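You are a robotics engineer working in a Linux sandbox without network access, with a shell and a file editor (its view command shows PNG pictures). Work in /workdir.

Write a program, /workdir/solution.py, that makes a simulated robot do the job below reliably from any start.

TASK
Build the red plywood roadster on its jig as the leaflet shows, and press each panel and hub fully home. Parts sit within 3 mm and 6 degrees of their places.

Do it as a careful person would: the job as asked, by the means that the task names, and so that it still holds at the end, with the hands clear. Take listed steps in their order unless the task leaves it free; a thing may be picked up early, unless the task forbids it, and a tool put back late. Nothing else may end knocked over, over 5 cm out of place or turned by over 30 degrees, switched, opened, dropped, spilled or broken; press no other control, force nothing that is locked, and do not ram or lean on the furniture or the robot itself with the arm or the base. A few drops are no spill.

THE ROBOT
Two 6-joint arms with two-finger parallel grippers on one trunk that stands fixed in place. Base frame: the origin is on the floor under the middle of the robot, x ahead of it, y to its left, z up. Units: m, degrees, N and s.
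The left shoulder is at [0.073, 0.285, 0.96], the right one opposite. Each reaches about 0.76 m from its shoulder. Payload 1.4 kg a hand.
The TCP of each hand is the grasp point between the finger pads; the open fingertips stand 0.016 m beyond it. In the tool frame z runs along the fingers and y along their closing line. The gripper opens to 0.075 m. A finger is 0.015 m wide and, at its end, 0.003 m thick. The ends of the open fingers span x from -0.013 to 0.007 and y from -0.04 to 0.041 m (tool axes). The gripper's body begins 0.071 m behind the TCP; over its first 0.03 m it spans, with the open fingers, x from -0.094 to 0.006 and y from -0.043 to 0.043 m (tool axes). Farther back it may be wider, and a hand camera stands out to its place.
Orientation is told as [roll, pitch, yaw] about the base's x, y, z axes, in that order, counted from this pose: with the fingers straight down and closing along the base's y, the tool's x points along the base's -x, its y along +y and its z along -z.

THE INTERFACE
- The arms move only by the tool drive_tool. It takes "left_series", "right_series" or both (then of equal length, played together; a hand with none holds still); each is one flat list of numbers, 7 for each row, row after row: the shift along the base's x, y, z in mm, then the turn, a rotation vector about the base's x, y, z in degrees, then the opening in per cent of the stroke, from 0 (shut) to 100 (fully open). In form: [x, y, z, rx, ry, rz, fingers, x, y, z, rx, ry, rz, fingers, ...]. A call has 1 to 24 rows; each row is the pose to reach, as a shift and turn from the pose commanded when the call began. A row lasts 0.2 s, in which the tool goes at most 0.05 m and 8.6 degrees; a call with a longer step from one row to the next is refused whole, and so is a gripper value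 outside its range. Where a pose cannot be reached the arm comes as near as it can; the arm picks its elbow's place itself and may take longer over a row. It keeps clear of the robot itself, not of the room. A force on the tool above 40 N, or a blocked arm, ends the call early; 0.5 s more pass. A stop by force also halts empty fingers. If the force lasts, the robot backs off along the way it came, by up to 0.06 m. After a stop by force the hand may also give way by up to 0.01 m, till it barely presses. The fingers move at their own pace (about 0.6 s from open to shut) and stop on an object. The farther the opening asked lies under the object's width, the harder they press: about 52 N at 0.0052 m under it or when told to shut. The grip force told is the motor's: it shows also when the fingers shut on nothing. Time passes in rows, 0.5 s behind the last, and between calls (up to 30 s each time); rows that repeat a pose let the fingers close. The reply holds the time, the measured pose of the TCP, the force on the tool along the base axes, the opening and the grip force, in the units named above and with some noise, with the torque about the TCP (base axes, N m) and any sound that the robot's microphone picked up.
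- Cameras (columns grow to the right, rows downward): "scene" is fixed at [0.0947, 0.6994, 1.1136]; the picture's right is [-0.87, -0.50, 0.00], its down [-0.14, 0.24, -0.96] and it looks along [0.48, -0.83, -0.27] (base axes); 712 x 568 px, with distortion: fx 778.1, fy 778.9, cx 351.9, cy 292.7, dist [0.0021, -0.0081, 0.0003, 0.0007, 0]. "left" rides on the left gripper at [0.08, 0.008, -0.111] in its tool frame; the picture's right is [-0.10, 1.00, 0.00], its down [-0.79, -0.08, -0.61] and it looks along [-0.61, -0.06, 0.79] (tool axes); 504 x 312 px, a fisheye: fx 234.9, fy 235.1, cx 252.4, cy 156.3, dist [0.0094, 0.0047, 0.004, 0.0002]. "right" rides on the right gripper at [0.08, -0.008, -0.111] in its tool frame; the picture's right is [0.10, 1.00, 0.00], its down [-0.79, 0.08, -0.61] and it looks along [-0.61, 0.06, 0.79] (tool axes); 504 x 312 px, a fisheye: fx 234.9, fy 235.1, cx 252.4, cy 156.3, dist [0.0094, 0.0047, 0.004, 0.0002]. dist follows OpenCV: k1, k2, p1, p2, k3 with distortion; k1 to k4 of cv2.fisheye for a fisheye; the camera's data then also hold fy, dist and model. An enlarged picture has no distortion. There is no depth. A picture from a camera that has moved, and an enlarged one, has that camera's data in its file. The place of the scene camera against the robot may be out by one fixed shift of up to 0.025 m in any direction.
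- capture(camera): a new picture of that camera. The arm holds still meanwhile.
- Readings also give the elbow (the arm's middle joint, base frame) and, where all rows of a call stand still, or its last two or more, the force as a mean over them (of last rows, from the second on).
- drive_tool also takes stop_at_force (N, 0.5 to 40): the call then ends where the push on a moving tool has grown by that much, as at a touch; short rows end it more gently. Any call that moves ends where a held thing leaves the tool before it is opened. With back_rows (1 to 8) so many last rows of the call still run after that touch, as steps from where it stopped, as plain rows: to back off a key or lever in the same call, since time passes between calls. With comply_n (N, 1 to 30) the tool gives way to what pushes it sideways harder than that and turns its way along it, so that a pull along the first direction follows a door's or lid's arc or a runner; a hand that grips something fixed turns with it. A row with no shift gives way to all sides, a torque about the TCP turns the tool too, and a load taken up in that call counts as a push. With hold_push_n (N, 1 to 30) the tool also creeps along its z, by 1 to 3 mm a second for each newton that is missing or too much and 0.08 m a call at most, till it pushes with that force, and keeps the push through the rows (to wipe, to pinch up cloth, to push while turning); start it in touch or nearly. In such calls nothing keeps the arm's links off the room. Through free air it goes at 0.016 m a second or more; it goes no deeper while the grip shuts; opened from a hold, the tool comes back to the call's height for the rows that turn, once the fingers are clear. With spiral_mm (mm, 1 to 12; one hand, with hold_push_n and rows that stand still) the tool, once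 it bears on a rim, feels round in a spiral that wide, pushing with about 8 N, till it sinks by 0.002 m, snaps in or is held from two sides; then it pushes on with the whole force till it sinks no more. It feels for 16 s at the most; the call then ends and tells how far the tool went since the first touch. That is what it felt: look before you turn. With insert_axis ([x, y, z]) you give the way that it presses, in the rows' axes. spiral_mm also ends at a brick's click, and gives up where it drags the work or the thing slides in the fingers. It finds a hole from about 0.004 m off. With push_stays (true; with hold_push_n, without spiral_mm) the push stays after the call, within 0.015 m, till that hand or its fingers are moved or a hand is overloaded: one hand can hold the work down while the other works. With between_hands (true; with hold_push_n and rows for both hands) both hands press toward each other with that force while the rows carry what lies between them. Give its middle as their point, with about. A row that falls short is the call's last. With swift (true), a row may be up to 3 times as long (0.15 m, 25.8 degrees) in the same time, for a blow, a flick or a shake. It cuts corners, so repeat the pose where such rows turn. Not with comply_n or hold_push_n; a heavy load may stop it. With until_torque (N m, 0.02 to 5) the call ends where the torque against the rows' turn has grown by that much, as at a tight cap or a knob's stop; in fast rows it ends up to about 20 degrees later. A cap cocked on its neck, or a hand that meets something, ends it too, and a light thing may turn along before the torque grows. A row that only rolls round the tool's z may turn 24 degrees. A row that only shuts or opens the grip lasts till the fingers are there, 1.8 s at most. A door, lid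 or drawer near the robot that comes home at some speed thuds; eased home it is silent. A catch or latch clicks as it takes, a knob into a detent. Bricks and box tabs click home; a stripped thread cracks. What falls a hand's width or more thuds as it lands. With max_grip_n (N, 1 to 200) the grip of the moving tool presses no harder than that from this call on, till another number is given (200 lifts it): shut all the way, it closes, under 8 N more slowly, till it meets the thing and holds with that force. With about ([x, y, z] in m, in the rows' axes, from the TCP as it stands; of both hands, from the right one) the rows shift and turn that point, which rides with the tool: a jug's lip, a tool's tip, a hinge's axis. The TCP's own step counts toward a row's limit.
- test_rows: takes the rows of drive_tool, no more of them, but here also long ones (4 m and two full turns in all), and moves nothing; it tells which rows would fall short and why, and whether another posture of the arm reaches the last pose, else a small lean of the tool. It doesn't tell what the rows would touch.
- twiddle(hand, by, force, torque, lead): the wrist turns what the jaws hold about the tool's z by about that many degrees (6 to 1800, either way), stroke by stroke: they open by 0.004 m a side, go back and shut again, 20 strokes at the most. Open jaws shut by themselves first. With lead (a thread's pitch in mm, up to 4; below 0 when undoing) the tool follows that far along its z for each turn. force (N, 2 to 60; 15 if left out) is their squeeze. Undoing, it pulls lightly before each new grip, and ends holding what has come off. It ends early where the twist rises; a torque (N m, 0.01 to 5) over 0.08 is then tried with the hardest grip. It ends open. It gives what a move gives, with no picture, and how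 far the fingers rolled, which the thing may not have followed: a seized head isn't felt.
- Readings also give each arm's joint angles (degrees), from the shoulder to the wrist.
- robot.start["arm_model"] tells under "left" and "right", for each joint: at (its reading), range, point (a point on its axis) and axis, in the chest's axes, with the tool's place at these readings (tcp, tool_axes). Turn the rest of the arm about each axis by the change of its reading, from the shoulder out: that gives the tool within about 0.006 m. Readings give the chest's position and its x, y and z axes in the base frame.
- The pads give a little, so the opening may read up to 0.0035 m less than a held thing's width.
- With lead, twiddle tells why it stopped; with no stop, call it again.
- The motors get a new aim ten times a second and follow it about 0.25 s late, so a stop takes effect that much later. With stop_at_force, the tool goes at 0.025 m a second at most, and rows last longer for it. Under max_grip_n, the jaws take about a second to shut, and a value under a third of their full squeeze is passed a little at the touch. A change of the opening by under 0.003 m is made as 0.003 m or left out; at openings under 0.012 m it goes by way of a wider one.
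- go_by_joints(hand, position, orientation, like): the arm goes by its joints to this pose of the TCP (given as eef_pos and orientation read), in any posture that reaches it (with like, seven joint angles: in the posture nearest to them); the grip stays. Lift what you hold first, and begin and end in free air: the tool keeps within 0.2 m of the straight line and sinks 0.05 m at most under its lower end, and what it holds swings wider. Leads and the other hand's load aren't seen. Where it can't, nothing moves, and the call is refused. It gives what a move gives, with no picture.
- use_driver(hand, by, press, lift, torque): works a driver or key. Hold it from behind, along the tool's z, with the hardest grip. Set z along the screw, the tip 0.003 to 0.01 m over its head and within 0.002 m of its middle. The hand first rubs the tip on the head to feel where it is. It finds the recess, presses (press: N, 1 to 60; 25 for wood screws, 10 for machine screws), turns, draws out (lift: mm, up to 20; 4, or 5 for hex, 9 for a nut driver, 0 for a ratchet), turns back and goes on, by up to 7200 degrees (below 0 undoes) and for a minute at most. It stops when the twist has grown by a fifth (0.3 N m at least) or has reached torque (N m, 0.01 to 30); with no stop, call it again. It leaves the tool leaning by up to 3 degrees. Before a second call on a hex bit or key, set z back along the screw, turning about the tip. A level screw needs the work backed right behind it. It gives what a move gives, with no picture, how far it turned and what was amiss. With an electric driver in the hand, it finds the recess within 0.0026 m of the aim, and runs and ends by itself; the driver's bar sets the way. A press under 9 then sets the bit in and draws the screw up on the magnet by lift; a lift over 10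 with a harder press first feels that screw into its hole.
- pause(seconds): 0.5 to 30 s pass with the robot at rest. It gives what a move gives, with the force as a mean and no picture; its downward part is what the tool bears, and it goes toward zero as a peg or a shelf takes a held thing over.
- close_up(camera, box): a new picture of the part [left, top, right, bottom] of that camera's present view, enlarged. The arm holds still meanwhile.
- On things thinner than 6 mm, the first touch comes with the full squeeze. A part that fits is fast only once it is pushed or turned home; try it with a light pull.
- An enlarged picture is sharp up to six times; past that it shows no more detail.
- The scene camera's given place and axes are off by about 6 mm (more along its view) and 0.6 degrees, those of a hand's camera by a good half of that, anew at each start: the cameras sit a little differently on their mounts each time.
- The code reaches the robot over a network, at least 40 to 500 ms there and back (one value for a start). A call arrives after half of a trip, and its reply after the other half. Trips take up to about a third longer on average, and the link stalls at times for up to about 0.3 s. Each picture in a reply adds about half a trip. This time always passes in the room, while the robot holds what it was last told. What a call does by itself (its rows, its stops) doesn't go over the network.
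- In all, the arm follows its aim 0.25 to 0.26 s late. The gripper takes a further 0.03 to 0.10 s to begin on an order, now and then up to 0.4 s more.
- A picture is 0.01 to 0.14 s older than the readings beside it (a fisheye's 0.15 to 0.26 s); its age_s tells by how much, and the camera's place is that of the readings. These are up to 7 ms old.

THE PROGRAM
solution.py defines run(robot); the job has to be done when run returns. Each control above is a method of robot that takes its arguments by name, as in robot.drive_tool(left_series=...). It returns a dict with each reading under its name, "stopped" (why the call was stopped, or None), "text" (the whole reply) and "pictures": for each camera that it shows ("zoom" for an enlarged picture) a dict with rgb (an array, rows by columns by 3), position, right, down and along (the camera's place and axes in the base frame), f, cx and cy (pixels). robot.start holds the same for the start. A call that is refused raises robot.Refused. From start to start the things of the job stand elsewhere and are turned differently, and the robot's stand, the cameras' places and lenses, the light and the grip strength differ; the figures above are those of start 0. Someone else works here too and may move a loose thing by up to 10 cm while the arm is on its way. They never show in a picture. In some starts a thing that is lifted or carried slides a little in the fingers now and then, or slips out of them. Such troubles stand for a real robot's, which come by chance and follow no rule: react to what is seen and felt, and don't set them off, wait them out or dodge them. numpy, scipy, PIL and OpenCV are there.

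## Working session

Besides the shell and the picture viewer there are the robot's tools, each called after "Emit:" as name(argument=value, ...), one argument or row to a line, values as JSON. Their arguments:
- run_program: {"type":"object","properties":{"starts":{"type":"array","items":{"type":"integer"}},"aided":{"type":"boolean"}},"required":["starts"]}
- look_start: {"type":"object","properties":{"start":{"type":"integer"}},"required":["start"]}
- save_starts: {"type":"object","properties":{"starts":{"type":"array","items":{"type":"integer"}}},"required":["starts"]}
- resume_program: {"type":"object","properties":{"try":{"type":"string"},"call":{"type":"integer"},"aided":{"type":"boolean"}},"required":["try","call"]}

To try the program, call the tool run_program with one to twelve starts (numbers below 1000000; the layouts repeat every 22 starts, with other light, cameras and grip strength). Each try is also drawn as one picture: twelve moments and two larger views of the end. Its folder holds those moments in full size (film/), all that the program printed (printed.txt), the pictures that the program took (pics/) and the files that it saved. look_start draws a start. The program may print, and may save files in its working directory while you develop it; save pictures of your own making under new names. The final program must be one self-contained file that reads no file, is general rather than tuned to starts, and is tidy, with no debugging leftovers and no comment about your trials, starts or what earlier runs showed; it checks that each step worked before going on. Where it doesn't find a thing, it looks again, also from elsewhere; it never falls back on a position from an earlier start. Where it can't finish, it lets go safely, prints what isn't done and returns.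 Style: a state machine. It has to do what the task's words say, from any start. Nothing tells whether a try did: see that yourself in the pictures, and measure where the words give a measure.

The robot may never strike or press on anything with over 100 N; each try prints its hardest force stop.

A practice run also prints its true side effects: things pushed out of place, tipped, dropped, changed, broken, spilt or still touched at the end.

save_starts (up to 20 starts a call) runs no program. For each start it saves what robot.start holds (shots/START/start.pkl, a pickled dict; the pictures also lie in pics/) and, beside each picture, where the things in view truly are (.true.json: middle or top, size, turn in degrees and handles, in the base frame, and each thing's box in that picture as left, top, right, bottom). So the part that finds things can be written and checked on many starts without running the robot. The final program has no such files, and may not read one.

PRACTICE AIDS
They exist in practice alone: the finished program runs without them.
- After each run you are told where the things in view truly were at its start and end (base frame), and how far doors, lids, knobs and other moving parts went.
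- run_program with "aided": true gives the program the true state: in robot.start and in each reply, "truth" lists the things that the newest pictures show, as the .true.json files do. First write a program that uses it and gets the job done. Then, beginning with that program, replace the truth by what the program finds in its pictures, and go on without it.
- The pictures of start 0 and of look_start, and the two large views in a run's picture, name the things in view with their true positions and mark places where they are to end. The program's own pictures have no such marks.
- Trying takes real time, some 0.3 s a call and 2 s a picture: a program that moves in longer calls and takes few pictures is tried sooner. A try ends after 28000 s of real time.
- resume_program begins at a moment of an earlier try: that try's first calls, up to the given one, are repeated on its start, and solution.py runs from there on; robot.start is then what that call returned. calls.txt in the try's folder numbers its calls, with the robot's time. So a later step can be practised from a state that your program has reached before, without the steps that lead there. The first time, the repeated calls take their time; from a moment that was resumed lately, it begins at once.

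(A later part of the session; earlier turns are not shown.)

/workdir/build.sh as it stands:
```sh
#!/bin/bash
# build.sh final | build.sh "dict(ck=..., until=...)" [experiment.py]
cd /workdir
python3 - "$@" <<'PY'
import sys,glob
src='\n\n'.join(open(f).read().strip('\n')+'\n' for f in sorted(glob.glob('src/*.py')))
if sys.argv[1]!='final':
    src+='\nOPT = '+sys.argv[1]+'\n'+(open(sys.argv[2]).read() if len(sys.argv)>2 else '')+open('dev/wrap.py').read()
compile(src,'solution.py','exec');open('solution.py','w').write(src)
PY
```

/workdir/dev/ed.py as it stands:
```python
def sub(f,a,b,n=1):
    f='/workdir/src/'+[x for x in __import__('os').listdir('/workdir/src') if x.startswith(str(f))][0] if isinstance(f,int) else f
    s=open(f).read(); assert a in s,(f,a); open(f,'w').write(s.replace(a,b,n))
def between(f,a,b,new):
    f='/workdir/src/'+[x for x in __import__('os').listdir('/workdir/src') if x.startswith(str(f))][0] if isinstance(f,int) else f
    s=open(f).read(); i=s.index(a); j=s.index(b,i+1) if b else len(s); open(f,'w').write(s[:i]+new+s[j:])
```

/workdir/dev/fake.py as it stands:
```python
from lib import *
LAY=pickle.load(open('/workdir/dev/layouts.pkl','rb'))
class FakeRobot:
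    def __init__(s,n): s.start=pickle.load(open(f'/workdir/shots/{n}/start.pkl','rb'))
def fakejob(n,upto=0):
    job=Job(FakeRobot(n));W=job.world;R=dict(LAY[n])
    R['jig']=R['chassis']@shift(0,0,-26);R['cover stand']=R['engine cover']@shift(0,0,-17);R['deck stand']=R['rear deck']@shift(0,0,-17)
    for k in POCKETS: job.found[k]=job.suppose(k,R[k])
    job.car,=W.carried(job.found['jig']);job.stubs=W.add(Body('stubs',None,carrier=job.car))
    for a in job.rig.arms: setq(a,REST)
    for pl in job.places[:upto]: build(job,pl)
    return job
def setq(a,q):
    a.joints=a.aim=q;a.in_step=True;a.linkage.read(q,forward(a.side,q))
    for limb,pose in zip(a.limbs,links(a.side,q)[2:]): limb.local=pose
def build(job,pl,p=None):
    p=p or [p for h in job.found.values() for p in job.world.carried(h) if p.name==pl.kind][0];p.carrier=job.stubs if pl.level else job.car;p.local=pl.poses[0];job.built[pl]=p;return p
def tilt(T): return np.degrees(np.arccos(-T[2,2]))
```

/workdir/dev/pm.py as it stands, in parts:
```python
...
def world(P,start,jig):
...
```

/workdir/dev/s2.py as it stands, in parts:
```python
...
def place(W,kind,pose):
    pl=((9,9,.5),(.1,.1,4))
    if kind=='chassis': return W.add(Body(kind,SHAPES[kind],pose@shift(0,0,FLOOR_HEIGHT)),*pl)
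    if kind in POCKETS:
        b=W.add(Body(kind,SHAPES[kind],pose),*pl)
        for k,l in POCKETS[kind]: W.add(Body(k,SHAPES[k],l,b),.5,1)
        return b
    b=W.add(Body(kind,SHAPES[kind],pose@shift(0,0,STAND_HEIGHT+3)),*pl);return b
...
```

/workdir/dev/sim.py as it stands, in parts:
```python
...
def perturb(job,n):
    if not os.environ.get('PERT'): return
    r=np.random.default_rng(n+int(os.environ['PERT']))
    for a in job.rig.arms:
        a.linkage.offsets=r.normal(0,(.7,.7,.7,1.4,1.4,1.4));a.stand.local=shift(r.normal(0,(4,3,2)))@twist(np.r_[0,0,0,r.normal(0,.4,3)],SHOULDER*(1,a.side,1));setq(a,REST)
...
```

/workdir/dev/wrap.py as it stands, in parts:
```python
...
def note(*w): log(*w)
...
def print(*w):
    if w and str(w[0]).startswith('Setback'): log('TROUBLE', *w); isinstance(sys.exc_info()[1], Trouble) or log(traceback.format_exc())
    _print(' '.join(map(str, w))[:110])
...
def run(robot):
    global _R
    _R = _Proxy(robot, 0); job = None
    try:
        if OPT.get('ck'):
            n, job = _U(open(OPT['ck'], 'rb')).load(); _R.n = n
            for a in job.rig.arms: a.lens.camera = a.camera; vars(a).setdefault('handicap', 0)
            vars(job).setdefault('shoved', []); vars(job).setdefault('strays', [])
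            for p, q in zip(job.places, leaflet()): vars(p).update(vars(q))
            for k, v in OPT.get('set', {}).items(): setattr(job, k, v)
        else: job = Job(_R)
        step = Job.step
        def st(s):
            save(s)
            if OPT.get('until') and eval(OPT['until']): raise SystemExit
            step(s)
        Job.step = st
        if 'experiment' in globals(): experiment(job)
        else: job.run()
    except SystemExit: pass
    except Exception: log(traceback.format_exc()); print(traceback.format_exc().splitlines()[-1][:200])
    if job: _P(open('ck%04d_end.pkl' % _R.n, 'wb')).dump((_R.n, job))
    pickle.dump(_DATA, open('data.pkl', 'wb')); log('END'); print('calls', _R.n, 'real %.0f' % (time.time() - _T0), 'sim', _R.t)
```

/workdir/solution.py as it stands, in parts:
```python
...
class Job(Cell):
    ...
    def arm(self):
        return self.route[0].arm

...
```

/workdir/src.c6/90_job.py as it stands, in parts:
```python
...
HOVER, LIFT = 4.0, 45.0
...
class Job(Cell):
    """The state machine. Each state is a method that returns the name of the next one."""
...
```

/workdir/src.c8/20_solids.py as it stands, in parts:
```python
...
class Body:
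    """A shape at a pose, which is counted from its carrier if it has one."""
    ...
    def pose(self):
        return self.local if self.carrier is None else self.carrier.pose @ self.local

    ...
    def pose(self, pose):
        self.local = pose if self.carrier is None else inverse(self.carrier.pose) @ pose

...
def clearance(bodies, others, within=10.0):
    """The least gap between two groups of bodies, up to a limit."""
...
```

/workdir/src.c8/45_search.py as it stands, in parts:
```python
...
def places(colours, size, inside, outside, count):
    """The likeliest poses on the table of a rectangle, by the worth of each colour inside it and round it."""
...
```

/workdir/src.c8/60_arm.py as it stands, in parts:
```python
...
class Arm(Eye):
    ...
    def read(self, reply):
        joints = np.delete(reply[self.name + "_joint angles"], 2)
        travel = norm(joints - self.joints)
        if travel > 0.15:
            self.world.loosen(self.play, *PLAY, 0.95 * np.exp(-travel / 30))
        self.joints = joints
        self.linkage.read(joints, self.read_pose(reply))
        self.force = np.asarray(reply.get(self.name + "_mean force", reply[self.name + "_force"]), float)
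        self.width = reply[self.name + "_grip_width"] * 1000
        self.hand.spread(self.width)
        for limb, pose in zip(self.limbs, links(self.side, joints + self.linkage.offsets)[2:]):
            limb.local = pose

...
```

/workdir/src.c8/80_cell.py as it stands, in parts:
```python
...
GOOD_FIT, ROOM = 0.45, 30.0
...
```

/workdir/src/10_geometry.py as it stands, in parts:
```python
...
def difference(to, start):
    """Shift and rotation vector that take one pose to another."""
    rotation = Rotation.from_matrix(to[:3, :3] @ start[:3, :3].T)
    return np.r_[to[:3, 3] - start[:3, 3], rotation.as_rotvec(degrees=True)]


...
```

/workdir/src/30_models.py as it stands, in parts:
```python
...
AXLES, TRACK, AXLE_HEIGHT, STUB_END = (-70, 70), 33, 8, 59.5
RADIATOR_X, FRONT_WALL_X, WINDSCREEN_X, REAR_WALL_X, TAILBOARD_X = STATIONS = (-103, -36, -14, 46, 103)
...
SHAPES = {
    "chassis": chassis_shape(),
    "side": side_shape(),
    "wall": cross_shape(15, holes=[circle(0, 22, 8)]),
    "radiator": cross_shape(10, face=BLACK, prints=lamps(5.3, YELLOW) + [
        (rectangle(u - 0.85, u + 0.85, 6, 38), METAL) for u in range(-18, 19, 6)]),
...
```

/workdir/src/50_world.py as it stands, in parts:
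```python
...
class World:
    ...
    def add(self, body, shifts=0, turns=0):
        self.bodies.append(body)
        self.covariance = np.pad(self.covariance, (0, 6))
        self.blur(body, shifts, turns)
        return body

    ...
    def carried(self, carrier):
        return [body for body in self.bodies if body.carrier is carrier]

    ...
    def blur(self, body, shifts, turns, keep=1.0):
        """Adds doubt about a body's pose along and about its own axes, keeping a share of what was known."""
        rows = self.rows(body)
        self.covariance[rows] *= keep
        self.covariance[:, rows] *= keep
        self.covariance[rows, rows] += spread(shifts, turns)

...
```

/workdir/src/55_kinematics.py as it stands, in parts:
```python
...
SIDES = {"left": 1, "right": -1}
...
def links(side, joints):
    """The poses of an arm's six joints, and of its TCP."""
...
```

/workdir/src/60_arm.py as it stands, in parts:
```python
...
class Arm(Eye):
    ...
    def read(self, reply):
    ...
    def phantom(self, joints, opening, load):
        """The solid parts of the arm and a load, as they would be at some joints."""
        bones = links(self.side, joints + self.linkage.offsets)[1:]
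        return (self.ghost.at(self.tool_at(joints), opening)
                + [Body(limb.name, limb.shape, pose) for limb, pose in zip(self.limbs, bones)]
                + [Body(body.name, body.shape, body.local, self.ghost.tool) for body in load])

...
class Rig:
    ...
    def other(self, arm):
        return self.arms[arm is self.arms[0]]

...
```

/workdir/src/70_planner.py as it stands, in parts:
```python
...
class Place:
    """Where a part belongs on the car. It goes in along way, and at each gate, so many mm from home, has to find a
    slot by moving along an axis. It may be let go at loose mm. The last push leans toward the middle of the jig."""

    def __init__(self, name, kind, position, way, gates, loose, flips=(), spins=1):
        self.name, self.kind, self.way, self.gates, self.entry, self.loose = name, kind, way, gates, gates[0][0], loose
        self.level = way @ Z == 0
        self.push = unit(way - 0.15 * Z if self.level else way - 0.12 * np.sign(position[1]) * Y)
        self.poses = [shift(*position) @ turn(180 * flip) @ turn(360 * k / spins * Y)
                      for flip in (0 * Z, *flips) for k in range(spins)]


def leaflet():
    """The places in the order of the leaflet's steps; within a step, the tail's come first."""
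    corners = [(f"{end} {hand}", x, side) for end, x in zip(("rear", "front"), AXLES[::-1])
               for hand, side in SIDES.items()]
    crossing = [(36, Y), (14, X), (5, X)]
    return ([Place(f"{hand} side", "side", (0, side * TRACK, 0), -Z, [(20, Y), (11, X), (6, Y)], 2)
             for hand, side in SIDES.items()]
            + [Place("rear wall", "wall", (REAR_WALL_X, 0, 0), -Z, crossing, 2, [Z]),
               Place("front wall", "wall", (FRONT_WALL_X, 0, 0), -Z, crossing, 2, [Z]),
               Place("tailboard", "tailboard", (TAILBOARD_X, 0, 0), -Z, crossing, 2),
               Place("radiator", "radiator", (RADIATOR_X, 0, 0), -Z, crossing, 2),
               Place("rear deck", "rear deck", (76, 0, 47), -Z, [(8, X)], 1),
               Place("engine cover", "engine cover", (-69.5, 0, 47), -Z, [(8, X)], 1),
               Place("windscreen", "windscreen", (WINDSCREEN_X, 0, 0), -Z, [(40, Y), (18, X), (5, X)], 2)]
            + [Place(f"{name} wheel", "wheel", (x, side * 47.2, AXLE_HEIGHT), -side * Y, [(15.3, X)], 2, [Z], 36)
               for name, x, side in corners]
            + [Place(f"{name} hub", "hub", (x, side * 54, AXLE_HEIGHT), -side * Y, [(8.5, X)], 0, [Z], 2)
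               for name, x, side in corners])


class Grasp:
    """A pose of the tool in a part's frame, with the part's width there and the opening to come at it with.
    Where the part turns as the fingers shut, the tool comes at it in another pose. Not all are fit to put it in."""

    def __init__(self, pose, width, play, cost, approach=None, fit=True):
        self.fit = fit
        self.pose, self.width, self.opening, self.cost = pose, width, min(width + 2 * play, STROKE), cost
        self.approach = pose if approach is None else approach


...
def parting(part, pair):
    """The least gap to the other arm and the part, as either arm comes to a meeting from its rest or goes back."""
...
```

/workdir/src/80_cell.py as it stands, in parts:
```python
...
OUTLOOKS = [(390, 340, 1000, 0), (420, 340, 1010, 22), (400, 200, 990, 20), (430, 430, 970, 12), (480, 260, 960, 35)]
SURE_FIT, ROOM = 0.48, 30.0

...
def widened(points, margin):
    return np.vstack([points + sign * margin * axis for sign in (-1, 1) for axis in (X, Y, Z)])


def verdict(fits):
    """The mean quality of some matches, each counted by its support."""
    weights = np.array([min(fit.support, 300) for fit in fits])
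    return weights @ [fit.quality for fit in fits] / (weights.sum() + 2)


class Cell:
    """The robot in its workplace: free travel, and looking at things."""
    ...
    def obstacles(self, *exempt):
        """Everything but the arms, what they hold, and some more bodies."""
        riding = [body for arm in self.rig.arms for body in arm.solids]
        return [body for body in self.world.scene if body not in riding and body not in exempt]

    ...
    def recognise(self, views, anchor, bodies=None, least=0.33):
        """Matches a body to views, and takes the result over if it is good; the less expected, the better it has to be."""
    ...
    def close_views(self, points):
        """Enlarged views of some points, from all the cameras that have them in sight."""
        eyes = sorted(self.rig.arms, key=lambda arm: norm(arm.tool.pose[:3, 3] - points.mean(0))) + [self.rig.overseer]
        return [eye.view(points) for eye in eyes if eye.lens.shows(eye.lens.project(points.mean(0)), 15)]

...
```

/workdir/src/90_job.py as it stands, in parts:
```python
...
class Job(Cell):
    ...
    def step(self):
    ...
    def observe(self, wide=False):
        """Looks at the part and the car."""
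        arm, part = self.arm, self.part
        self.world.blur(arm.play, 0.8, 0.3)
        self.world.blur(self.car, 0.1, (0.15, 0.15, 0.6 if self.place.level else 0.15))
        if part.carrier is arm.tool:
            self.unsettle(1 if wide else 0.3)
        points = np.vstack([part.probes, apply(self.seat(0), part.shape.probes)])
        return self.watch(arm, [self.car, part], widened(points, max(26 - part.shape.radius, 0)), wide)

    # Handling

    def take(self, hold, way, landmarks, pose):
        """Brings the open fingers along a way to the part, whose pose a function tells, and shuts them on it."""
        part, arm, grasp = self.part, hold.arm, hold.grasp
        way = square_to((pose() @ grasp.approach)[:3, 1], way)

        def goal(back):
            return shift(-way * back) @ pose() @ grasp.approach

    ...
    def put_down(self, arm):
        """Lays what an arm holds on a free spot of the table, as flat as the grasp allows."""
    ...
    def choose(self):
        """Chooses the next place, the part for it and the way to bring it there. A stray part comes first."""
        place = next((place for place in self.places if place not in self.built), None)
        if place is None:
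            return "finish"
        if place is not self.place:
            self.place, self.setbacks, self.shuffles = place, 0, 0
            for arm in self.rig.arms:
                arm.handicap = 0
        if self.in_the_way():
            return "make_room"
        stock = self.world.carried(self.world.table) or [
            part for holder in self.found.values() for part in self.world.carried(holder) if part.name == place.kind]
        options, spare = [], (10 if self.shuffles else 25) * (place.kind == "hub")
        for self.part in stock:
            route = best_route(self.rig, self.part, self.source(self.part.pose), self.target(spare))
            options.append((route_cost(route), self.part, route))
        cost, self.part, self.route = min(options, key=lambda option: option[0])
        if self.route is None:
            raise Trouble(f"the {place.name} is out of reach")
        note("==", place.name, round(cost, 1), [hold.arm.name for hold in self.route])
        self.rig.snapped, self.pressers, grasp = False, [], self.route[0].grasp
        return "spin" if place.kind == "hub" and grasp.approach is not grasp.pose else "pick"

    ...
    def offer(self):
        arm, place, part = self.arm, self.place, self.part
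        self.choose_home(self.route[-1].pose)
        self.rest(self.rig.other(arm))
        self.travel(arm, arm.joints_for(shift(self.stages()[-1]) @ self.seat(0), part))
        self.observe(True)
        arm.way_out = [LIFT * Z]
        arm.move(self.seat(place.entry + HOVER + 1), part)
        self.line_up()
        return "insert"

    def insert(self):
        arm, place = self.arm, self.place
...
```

```bash
cd /workdir/dev; cat > _e.py <<'E'
from ed import *
sub(80,'SURE_FIT, ROOM = 0.48','SURE_FIT, ROOM = 0.46')
sub(90,'''        self.observe(True)
        arm.way_out = [LIFT * Z]
''','''        self.observe(True)
        if place.behind and self.has_gone(self.built[place.behind]):
            self.put_down(arm)
            self.place, self.part, self.route = place.behind, self.built.pop(place.behind), None
            return "search"
        arm.way_out = [LIFT * Z]
''')
sub(90,'''    # Handling
''','''    def has_gone(self, wheel):
        """Whether the cameras show for sure that a wheel has left its stub."""
        self.world.blur(wheel, (0.5, 3, 0.5), (2, 12, 2))
        views = self.close_views(widened(wheel.probes, 8))
        fits = [self.recognise([view], wheel) for view in views]
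        note("  wheel there", verdict(fits), sum(fit.support for fit in fits))
        return verdict(fits) < 0.25 and sum(fit.support for fit in fits) > 60 and not any(fit.good for fit in fits)

    # Handling
''')
sub(90,'''        stock = self.world.carried(self.world.table) or [
            part for holder in self.found.values() for part in self.world.carried(holder) if part.name == place.kind]
''','''        loose, racked = ([part for holder in holders for part in self.world.carried(holder) if part.name == place.kind]
                         for holders in ([self.world.table], self.found.values()))
''')
sub(90,'for self.part in stock:','for self.part in loose or racked:')
sub(70,'''slot by moving along an axis. It may be let go at loose mm. The last push leans toward the middle of the jig."""

    def __init__(self, name, kind, position, way, gates, loose, flips=(), spins=1):
        self.name, self.kind, self.way, self.gates, self.entry, self.loose = name, kind, way, gates, gates[0][0], loose
        self.level = way @ Z == 0
''','''slot by moving along an axis. It may be let go at loose mm. The last push leans toward the middle of the jig.
    Behind it may be the place of a part that it is to hold on."""

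    def __init__(self, name, kind, position, way, gates, loose, flips=(), spins=1, behind=None):
        self.name, self.kind, self.way, self.gates, self.entry, self.loose = name, kind, way, gates, gates[0][0], loose
        self.level, self.behind = way @ Z == 0, behind
''')
between(70,'''    crossing = [(36, Y)''','''class Grasp:''','''    wheels = [Place(f"{name} wheel", "wheel", (x, side * 47.2, AXLE_HEIGHT), -side * Y, [(15.3, X)], 2, [Z], 36)
              for name, x, side in corners]
    hubs = [Place(f"{name} hub", "hub", (x, side * 54, AXLE_HEIGHT), -side * Y, [(8.5, X)], 0, [Z], 2, wheel)
            for (name, x, side), wheel in zip(corners, wheels)]
    crossing = [(36, Y), (14, X), (5, X)]
    return [*(Place(f"{hand} side", "side", (0, side * TRACK, 0), -Z, [(20, Y), (11, X), (6, Y)], 2)
              for hand, side in SIDES.items()),
            Place("rear wall", "wall", (REAR_WALL_X, 0, 0), -Z, crossing, 2, [Z]),
            Place("front wall", "wall", (FRONT_WALL_X, 0, 0), -Z, crossing, 2, [Z]),
            Place("tailboard", "tailboard", (TAILBOARD_X, 0, 0), -Z, crossing, 2),
            Place("radiator", "radiator", (RADIATOR_X, 0, 0), -Z, crossing, 2),
            Place("rear deck", "rear deck", (76, 0, 47), -Z, [(8, X)], 1),
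            Place("engine cover", "engine cover", (-69.5, 0, 47), -Z, [(8, X)], 1),
            Place("windscreen", "windscreen", (WINDSCREEN_X, 0, 0), -Z, [(40, Y), (18, X), (5, X)], 2),
            *wheels, *hubs]


''')
sub('wrap.py',"for p, q in zip(job.places, leaflet()): vars(p).update(vars(q))","""for k, (p, q) in enumerate(zip(job.places, leaflet())): vars(p).update(vars(q)); p.behind = job.places[k - 4] if k > 12 else None
            vars(job).setdefault('stumble', None)
            for a in job.rig.arms:
                if len(a.limbs) == 2: a.limbs.insert(0, job.world.add(Body('upper arm', SHAPES['upper arm'], links(a.side, a.joints)[1])))""")
E
python3 _e.py; cat sim.py | head -70; (OMP_NUM_THREADS=1 PERT=1 timeout 570 python3 sim.py 1 2 12 > /tmp/s1.txt 2>&1 & OMP_NUM_THREADS=1 PERT=1 timeout 570 python3 sim.py 14 19 18 > /tmp/s2.txt 2>&1; wait); cat /tmp/s1.txt /tmp/s2.txt | cut -c1-420
```

```text
# kinematic dry run of the whole job (no physics, no vision)
from fake import *
import lib, traceback
G=lib.__dict__
V=int(os.environ.get('V',0))
def rep(*w):
    s=' '.join(map(str,w))
    if V or (w[0]=='  travel' and (w[2]>4 or w[3]<1.5)) or w[0]=='== shove' or (w[0]=='==' and (w[2]>9 or len(w[3])>2)): print('   ',JOB.place.name if JOB.place else '',JOB.state,'|',s[:110])
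G['note']=rep;Arm.synchronise=lambda s:None
def glide(s,path): setq(s,np.array(path[-1]))
def send(s,aims,**k): setq(s,np.array(aims[-1]))
def grip(s,o):
    s.opening=o;s.width=o if o>0 else JOB._w-.6;s.hand.spread(s.width)
Arm.glide=glide;Arm.send=send;Arm.grip=grip;Arm.nudge=lambda s,st:setq(s,s.joints+st);Arm.relax=lambda s:None
Arm.bearing=lambda s,poses,force,body=None,tolerance=None:list(s.path(poses,body))
def can(s,a): s.rig.snapped|=JOB.state=='press';return True
Arm.can_aim=can;Arm.view=Eye.view=lambda s,p=None:None
def rec(s,*a,**k): f=Fit(1,100);f.good=True;return f
Cell.recognise=rec
_take=Job.take
def take(s,hold,*a,**k): s._w=hold.grasp.width;_take(s,hold,*a,**k)
Job.take=take
def perturb(job,n):
    if not os.environ.get('PERT'): return
    r=np.random.default_rng(n+int(os.environ['PERT']))
    for a in job.rig.arms:
        a.linkage.offsets=r.normal(0,(.7,.7,.7,1.4,1.4,1.4));a.stand.local=shift(r.normal(0,(4,3,2)))@twist(np.r_[0,0,0,r.normal(0,.4,3)],SHOULDER*(1,a.side,1));setq(a,REST)
for n in map(int,sys.argv[1:]) if __name__=="__main__" else ():
    JOB=job=fakejob(n);perturb(job,n);job.state='choose';t=time.time();print('layout',n,job.car.pose[:2,3].round(),flush=True)
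    try: job.run()
    except Exception: print(job.place.name,job.state,traceback.format_exc().splitlines()[-3:])
    print('    %.0fs'%(time.time()-t),flush=True)
layout 1 [508. 100.]
    left side choose | == left side 23.1 ['left', 'right', 'right']
    right side choose | == right side 22.7 ['left', 'right', 'right']
    right side hand_over |   travel right 0.0 0.0
    rear deck choose | == rear deck 14.8 ['right', 'right']
    rear left hub choose | == rear left hub 15.3 ['left', 'left']
    rear left hub choose | == rear left hub 13.3 ['left', 'left']
    rear right hub choose | == rear right hub 23.2 ['right', 'right']
    rear right hub choose | == rear right hub 21.2 ['right', 'right']
    front left hub choose | == front left hub 25.9 ['right', 'left', 'left']
    front right hub choose | == front right hub 24.0 ['right', 'left', 'left']
The roadster is built.
    137s
layout 2 [558. 100.]
    left side choose | == left side 24.4 ['left', 'right', 'right']
    right side choose | == right side 20.2 ['left', 'right', 'right']
    rear deck choose | == rear deck 48.7 ['right', 'left', 'right', 'left', 'left']
    engine cover choose | == engine cover 13.9 ['right', 'right']
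    rear left wheel choose | == rear left wheel 9.1 ['left', 'left']
    rear right wheel choose | == rear right wheel 19.3 ['left', 'left']
    front left wheel choose | == front left wheel 10.3 ['right', 'right']
    rear left hub choose | == rear left hub 23.9 ['right', 'left', 'left']
    rear right hub choose | == rear right hub 23.7 ['right', 'right']
    rear right hub choose | == rear right hub 21.7 ['right', 'right']
    front left hub choose | == front left hub 25.3 ['right', 'left', 'left']
    front right hub choose | == front right hub 22.5 ['right', 'left', 'left']
The roadster is built.
    141s
layout 12 [508.   1.]
    right side choose | == right side 14.9 ['right', 'right']
    tailboard choose | == tailboard 31.6 ['right', 'left', 'right', 'right']
    rear left wheel make_room | == shove side rack left 6.040154046813786
    rear left wheel make_room |   travel left 0.0 0.0
    rear left hub choose | == rear left hub 25.3 ['right', 'left', 'left']
    rear right hub choose | == rear right hub 12.4 ['right', 'right']
    rear right hub choose | == rear right hub 10.4 ['right', 'right']
    front left hub choose | == front left hub 16.6 ['right', 'right']
    front left hub choose | == front left hub 14.0 ['right', 'right']
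    front right hub choose | == front right hub 15.5 ['right', 'right']
    front right hub choose | == front right hub 12.9 ['right', 'right']
The roadster is built.
    109s
layout 14 [508.  48.]
    right side choose | == right side 18.1 ['left', 'right', 'right']
    right side hand_over |   travel right 0.0 0.0
    front right wheel make_room | == shove wheel rack right 4.227964064371868
    rear left hub choose | == rear left hub 11.3 ['left', 'left']
    rear left hub choose | == rear left hub 9.3 ['left', 'left']
    rear right hub choose | == rear right hub 13.0 ['right', 'right']
    rear right hub choose | == rear right hub 11.0 ['right', 'right']
    front left hub choose | == front left hub 10.2 ['left', 'left']
    front right hub choose | == front right hub 16.4 ['right', 'right']
    front right hub choose | == front right hub 13.7 ['right', 'right']
The roadster is built.
    103s
layout 19 [ 558. -101.]
    left side choose | == left side 23.0 ['left', 'right', 'right']
Setback in hand_over: the right arm finds no free way
Setback in hand_over: the right arm finds no free way
Setback in hand_over: the right arm finds no free way
Setback in hand_over: the right arm finds no free way
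Setback in hand_over: the right arm finds no free way
Setback in hand_over: no grasp on the side will do
Setback in hand_over: the right arm finds no free way
Setback in hand_over: the right arm finds no free way
Not done: left side, right side, rear wall, front wall, tailboard, radiator, rear deck, engine cover, windscreen, rear left wheel, rear right wheel, front left wheel, front right wheel, rear left hub, rear right hub, front left hub, front right hub
    121s
layout 18 [558.  -1.]
    left side choose | == left side 18.5 ['left', 'right', 'right']
    left side hand_over |   travel right 0.0 0.0
    right side choose | == right side 21.9 ['left', 'right', 'right']
    tailboard choose | == tailboard 14.4 ['left', 'left']
    rear deck choose | == rear deck 13.2 ['right', 'right']
    rear left wheel make_room | == shove side rack left 11.730999416803616
    rear left wheel make_room |   travel left 0.0 0.0
    rear left wheel choose | == rear left wheel 14.0 ['left', 'left']
    rear left hub choose | == rear left hub 25.2 ['right', 'left', 'left']
    rear right hub choose | == rear right hub 14.0 ['right', 'right']
    rear right hub choose | == rear right hub 12.0 ['right', 'right']
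    front left hub choose | == front left hub 23.2 ['right', 'right']
    front left hub choose | == front left hub 20.3 ['right', 'right']
    front right hub choose | == front right hub 14.0 ['right', 'right']
The roadster is built.
    105s
```

```bash
cd /workdir/dev; cat > q3.py <<'E'
import sys
args=sys.argv[1:];sys.argv=sys.argv[:1]
from sim import *
import sim
_t=Cell.travel
def tr(s,arm,goal):
    obst=s.obstacles()+s.rig.other(arm).solids
    for tag,q in (('start',arm.joints),('goal',goal)):
        ph=arm.phantom(q,arm.width,arm.load)
        if clearance(ph,obst,30)<2:
            print('  ',s.state,arm.name,tag,'w%.0f'%arm.width,q.round(),[(a.name,b.name,round(clearance([a],[b]),1)) for a in ph for b in obst if clearance([a],[b])<2])
    try: _t(s,arm,goal)
    except Trouble:
        print('  FAIL',arm.name,arm.joints.round(),goal.round(),'other',s.rig.other(arm).joints.round());raise SystemExit
Cell.travel=tr
n=int(args[0]);sim.JOB=job=fakejob(n);perturb(job,n);job.state='choose'
while len(job.built)<int(args[1]) and job.state: job.step()
E
(OMP_NUM_THREADS=1 PERT=1 python3 q3.py 19 2 > /tmp/s1.txt 2>&1 & OMP_NUM_THREADS=1 PERT=1 python3 q3.py 18 10 > /tmp/s2.txt 2>&1; wait); cut -c1-250 /tmp/s1.txt /tmp/s2.txt
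```

```text
    left side choose | == left side 22.9 ['left', 'right', 'right']
   hand_over right goal w18 [  44.    6.  143.  -28.   88. -102.] [('finger', 'forearm', np.float64(-2.7)), ('thumb', 'forearm', np.float64(-11.7)), ('thumb', 'wrist', np.float64(0.1)), ('palm', 'forearm', np.float64(-1.3))]
  FAIL right [  0. -10.  72.  68.  90.   0.] [  44.    6.  143.  -28.   88. -102.] other [ 43.   1. 126.  35.  95. -97.]
    left side choose | == left side 18.4 ['left', 'right', 'right']
   hand_over right goal w18 [  11.   -3.  132.   15.   50. -105.] [('thumb', 'forearm', np.float64(-0.5))]
    left side hand_over |   travel right 0.0 0.0
    right side choose | == right side 21.6 ['left', 'right', 'right']
    tailboard choose | == tailboard 14.4 ['left', 'left']
    rear deck choose | == rear deck 13.2 ['right', 'right']
    rear left wheel make_room | == shove side rack left 11.730999416803616
   make_room left goal w68 [22. 52. 79.  2. 86. 33.] [('thumb', 'rear deck', np.float64(-2.7)), ('thumb', 'wall', np.float64(-0.1))]
    rear left wheel make_room |   travel left 0.0 0.0
    rear left wheel choose | == rear left wheel 14.0 ['left', 'left']
```

```bash
cd /workdir/dev; cat >> q3.py <<'E'
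E
python3 - <<'E'
s=open('/workdir/dev/q3.py').read()
s=s.replace("raise SystemExit","r=s.route;print([h.cost for h in r],parting(s.part,(r[0],r[1])),parting(s.part,(r[0],r[2])),difference(s.part.pose,r[1].pose),r[1].grasp.pose.round(2));raise SystemExit")
open('/workdir/dev/q3.py','w').write(s)
E
OMP_NUM_THREADS=1 PERT=1 python3 q3.py 19 2 2>&1 | cut -c1-250; sed -n '/^class Body/,/^def cast/p' ../src/20_solids.py
```

```text
    left side choose | == left side 22.9 ['left', 'right', 'right']
   hand_over right goal w18 [  44.    6.  143.  -28.   88. -102.] [('finger', 'forearm', np.float64(-2.7)), ('thumb', 'forearm', np.float64(-11.7)), ('thumb', 'wrist', np.float64(0.1)), ('palm', 'forearm', np.float64(-1.3))]
  FAIL right [  0. -10.  72.  68.  90.   0.] [  44.    6.  143.  -28.   88. -102.] other [ 43.   1. 126.  35.  95. -97.]
[0, np.float64(9.476245608583543), np.float64(3.8480314845905825)] 20.0 20.0 [-0. -0.  0. -0. -0.  0.] [[ -0.98   0.     0.17 -85.75]
 [  0.     1.     0.     0.  ]
 [ -0.17   0.    -0.98  36.02]
 [  0.     0.     0.     1.  ]]
class Body:
    """A shape at a pose, which is counted from its carrier if it has one."""

    def __init__(self, name, shape, local=None, carrier=None):
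        self.name, self.shape, self.carrier = name, shape, carrier
        self.local = self.usual = np.eye(4) if local is None else local

    @property
    def pose(self):
        return self.local if self.carrier is None else self.carrier.pose @ self.local

    @pose.setter
    def pose(self, pose):
        self.local = pose if self.carrier is None else inverse(self.carrier.pose) @ pose

    @property
    def middle(self):
        return apply(self.pose, self.shape.middle)

    def attach(self, carrier):
        pose = self.pose
        self.carrier = carrier
        self.pose = pose

    def effect(self, pivot):
        """How an error along and about the body's own axes moves it, as a motion about the pivot."""
        axes, lever = self.pose[:3, :3], pivot - self.pose[:3, 3]
        return np.block([[axes, np.radians(np.cross(axes.T, lever).T)], [0 * axes, axes]])

    def correct(self, error):
        self.local = self.local @ shift(error[:3]) @ turn(error[3:])

    @property
    def probes(self):
        return apply(self.pose, self.shape.probes)

    def distance(self, points, within):
        """How far the nearest of the points lies outside the body, up to a limit."""
        local = apply(inverse(self.pose), points)
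        local = local[(np.abs(local - self.shape.middle) < self.shape.extent + within).all(1)]
        return min(slab.distance(local, within) for slab in self.shape.slabs) if len(local) else within


def clearance(bodies, others, within=10.0):
    """The least gap between two groups of bodies, up to a limit."""
    for other in others:
        near = [body for body in bodies
                if norm(body.middle - other.middle) < body.shape.radius + other.shape.radius + within]
        if near and within > 0:
            within = other.distance(np.vstack([body.probes for body in near]), within)
            within = min(body.distance(other.probes, within) for body in near) if other.name != "table" else within
    return within


def cast(bodies, origin, rays):
```

```bash
cd /workdir/dev; grep -n "\[2:\]" fake.py; sed -i 's/offsets)\[2:\]/offsets)[1:]/; s/q)\[2:\]/q)[1:]/' fake.py; grep -n "\[1:\]" fake.py; sed -i 's/tolerance=None:list/smooth=False:list/' sim.py; python3 - <<'E'
s=open('/workdir/dev/sim.py').read()
s=s.replace("Cell.recognise=rec","Cell.recognise=rec;Job.has_gone=lambda s,w:False")
open('/workdir/dev/sim.py','w').write(s)
E
(OMP_NUM_THREADS=1 PERT=1 timeout 570 python3 sim.py 19 7  > /tmp/s1.txt 2>&1 & OMP_NUM_THREADS=1 PERT=1 timeout 570 python3 sim.py 6 13 > /tmp/s2.txt 2>&1; wait); cat /tmp/s1.txt /tmp/s2.txt | cut -c1-120 | grep -v "hub choose.*', '[a-z]*'\]$XX"; cat /tmp/s1.txt /tmp/s2.txt | grep "hub choose" | awk '{print $9}' | tr '\n' ' '
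```

```text
15:    for limb,pose in zip(a.limbs,links(a.side,q)[2:]): limb.local=pose
15:    for limb,pose in zip(a.limbs,links(a.side,q)[1:]): limb.local=pose
layout 19 [ 558. -101.]
    left side choose | == left side 22.9 ['left', 'right', 'right']
    right side choose | == right side 38.1 ['left', 'right', 'left', 'left']
    engine cover choose | == engine cover 10.9 ['right', 'right']
    rear left wheel choose | == rear left wheel 11.2 ['right', 'right']
The roadster is built.
    91s
layout 7 [558.   0.]
    left side choose | == left side 35.7 ['left', 'right', 'left', 'left']
    right side choose | == right side 35.1 ['left', 'right', 'left', 'left']
    tailboard choose | == tailboard 13.9 ['right', 'right']
    rear left wheel choose | == rear left wheel 16.1 ['right', 'left', 'left']
The roadster is built.
    123s
layout 6 [558.  -1.]
    left side choose | == left side 18.2 ['left', 'right', 'right']
    right side choose | == right side 18.3 ['left', 'right', 'right']
    tailboard choose | == tailboard 15.7 ['left', 'left']
    rear deck choose | == rear deck 17.9 ['right', 'right']
    rear left wheel choose | == rear left wheel 16.1 ['right', 'left', 'left']
The roadster is built.
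    98s
layout 13 [508. 100.]
    left side choose | == left side 23.7 ['left', 'right', 'right']
    right side choose | == right side 25.6 ['left', 'right', 'right']
    rear deck choose | == rear deck 39.7 ['right', 'left', 'right', 'left', 'left']
    engine cover choose | == engine cover 13.9 ['left', 'left']
The roadster is built.
    150s
hub hub hub hub hub hub hub hub hub hub hub hub hub hub hub hub hub hub hub hub hub hub hub 
```

```bash
cd /workdir
./build.sh "dict()"
```

```text
(no output)
```

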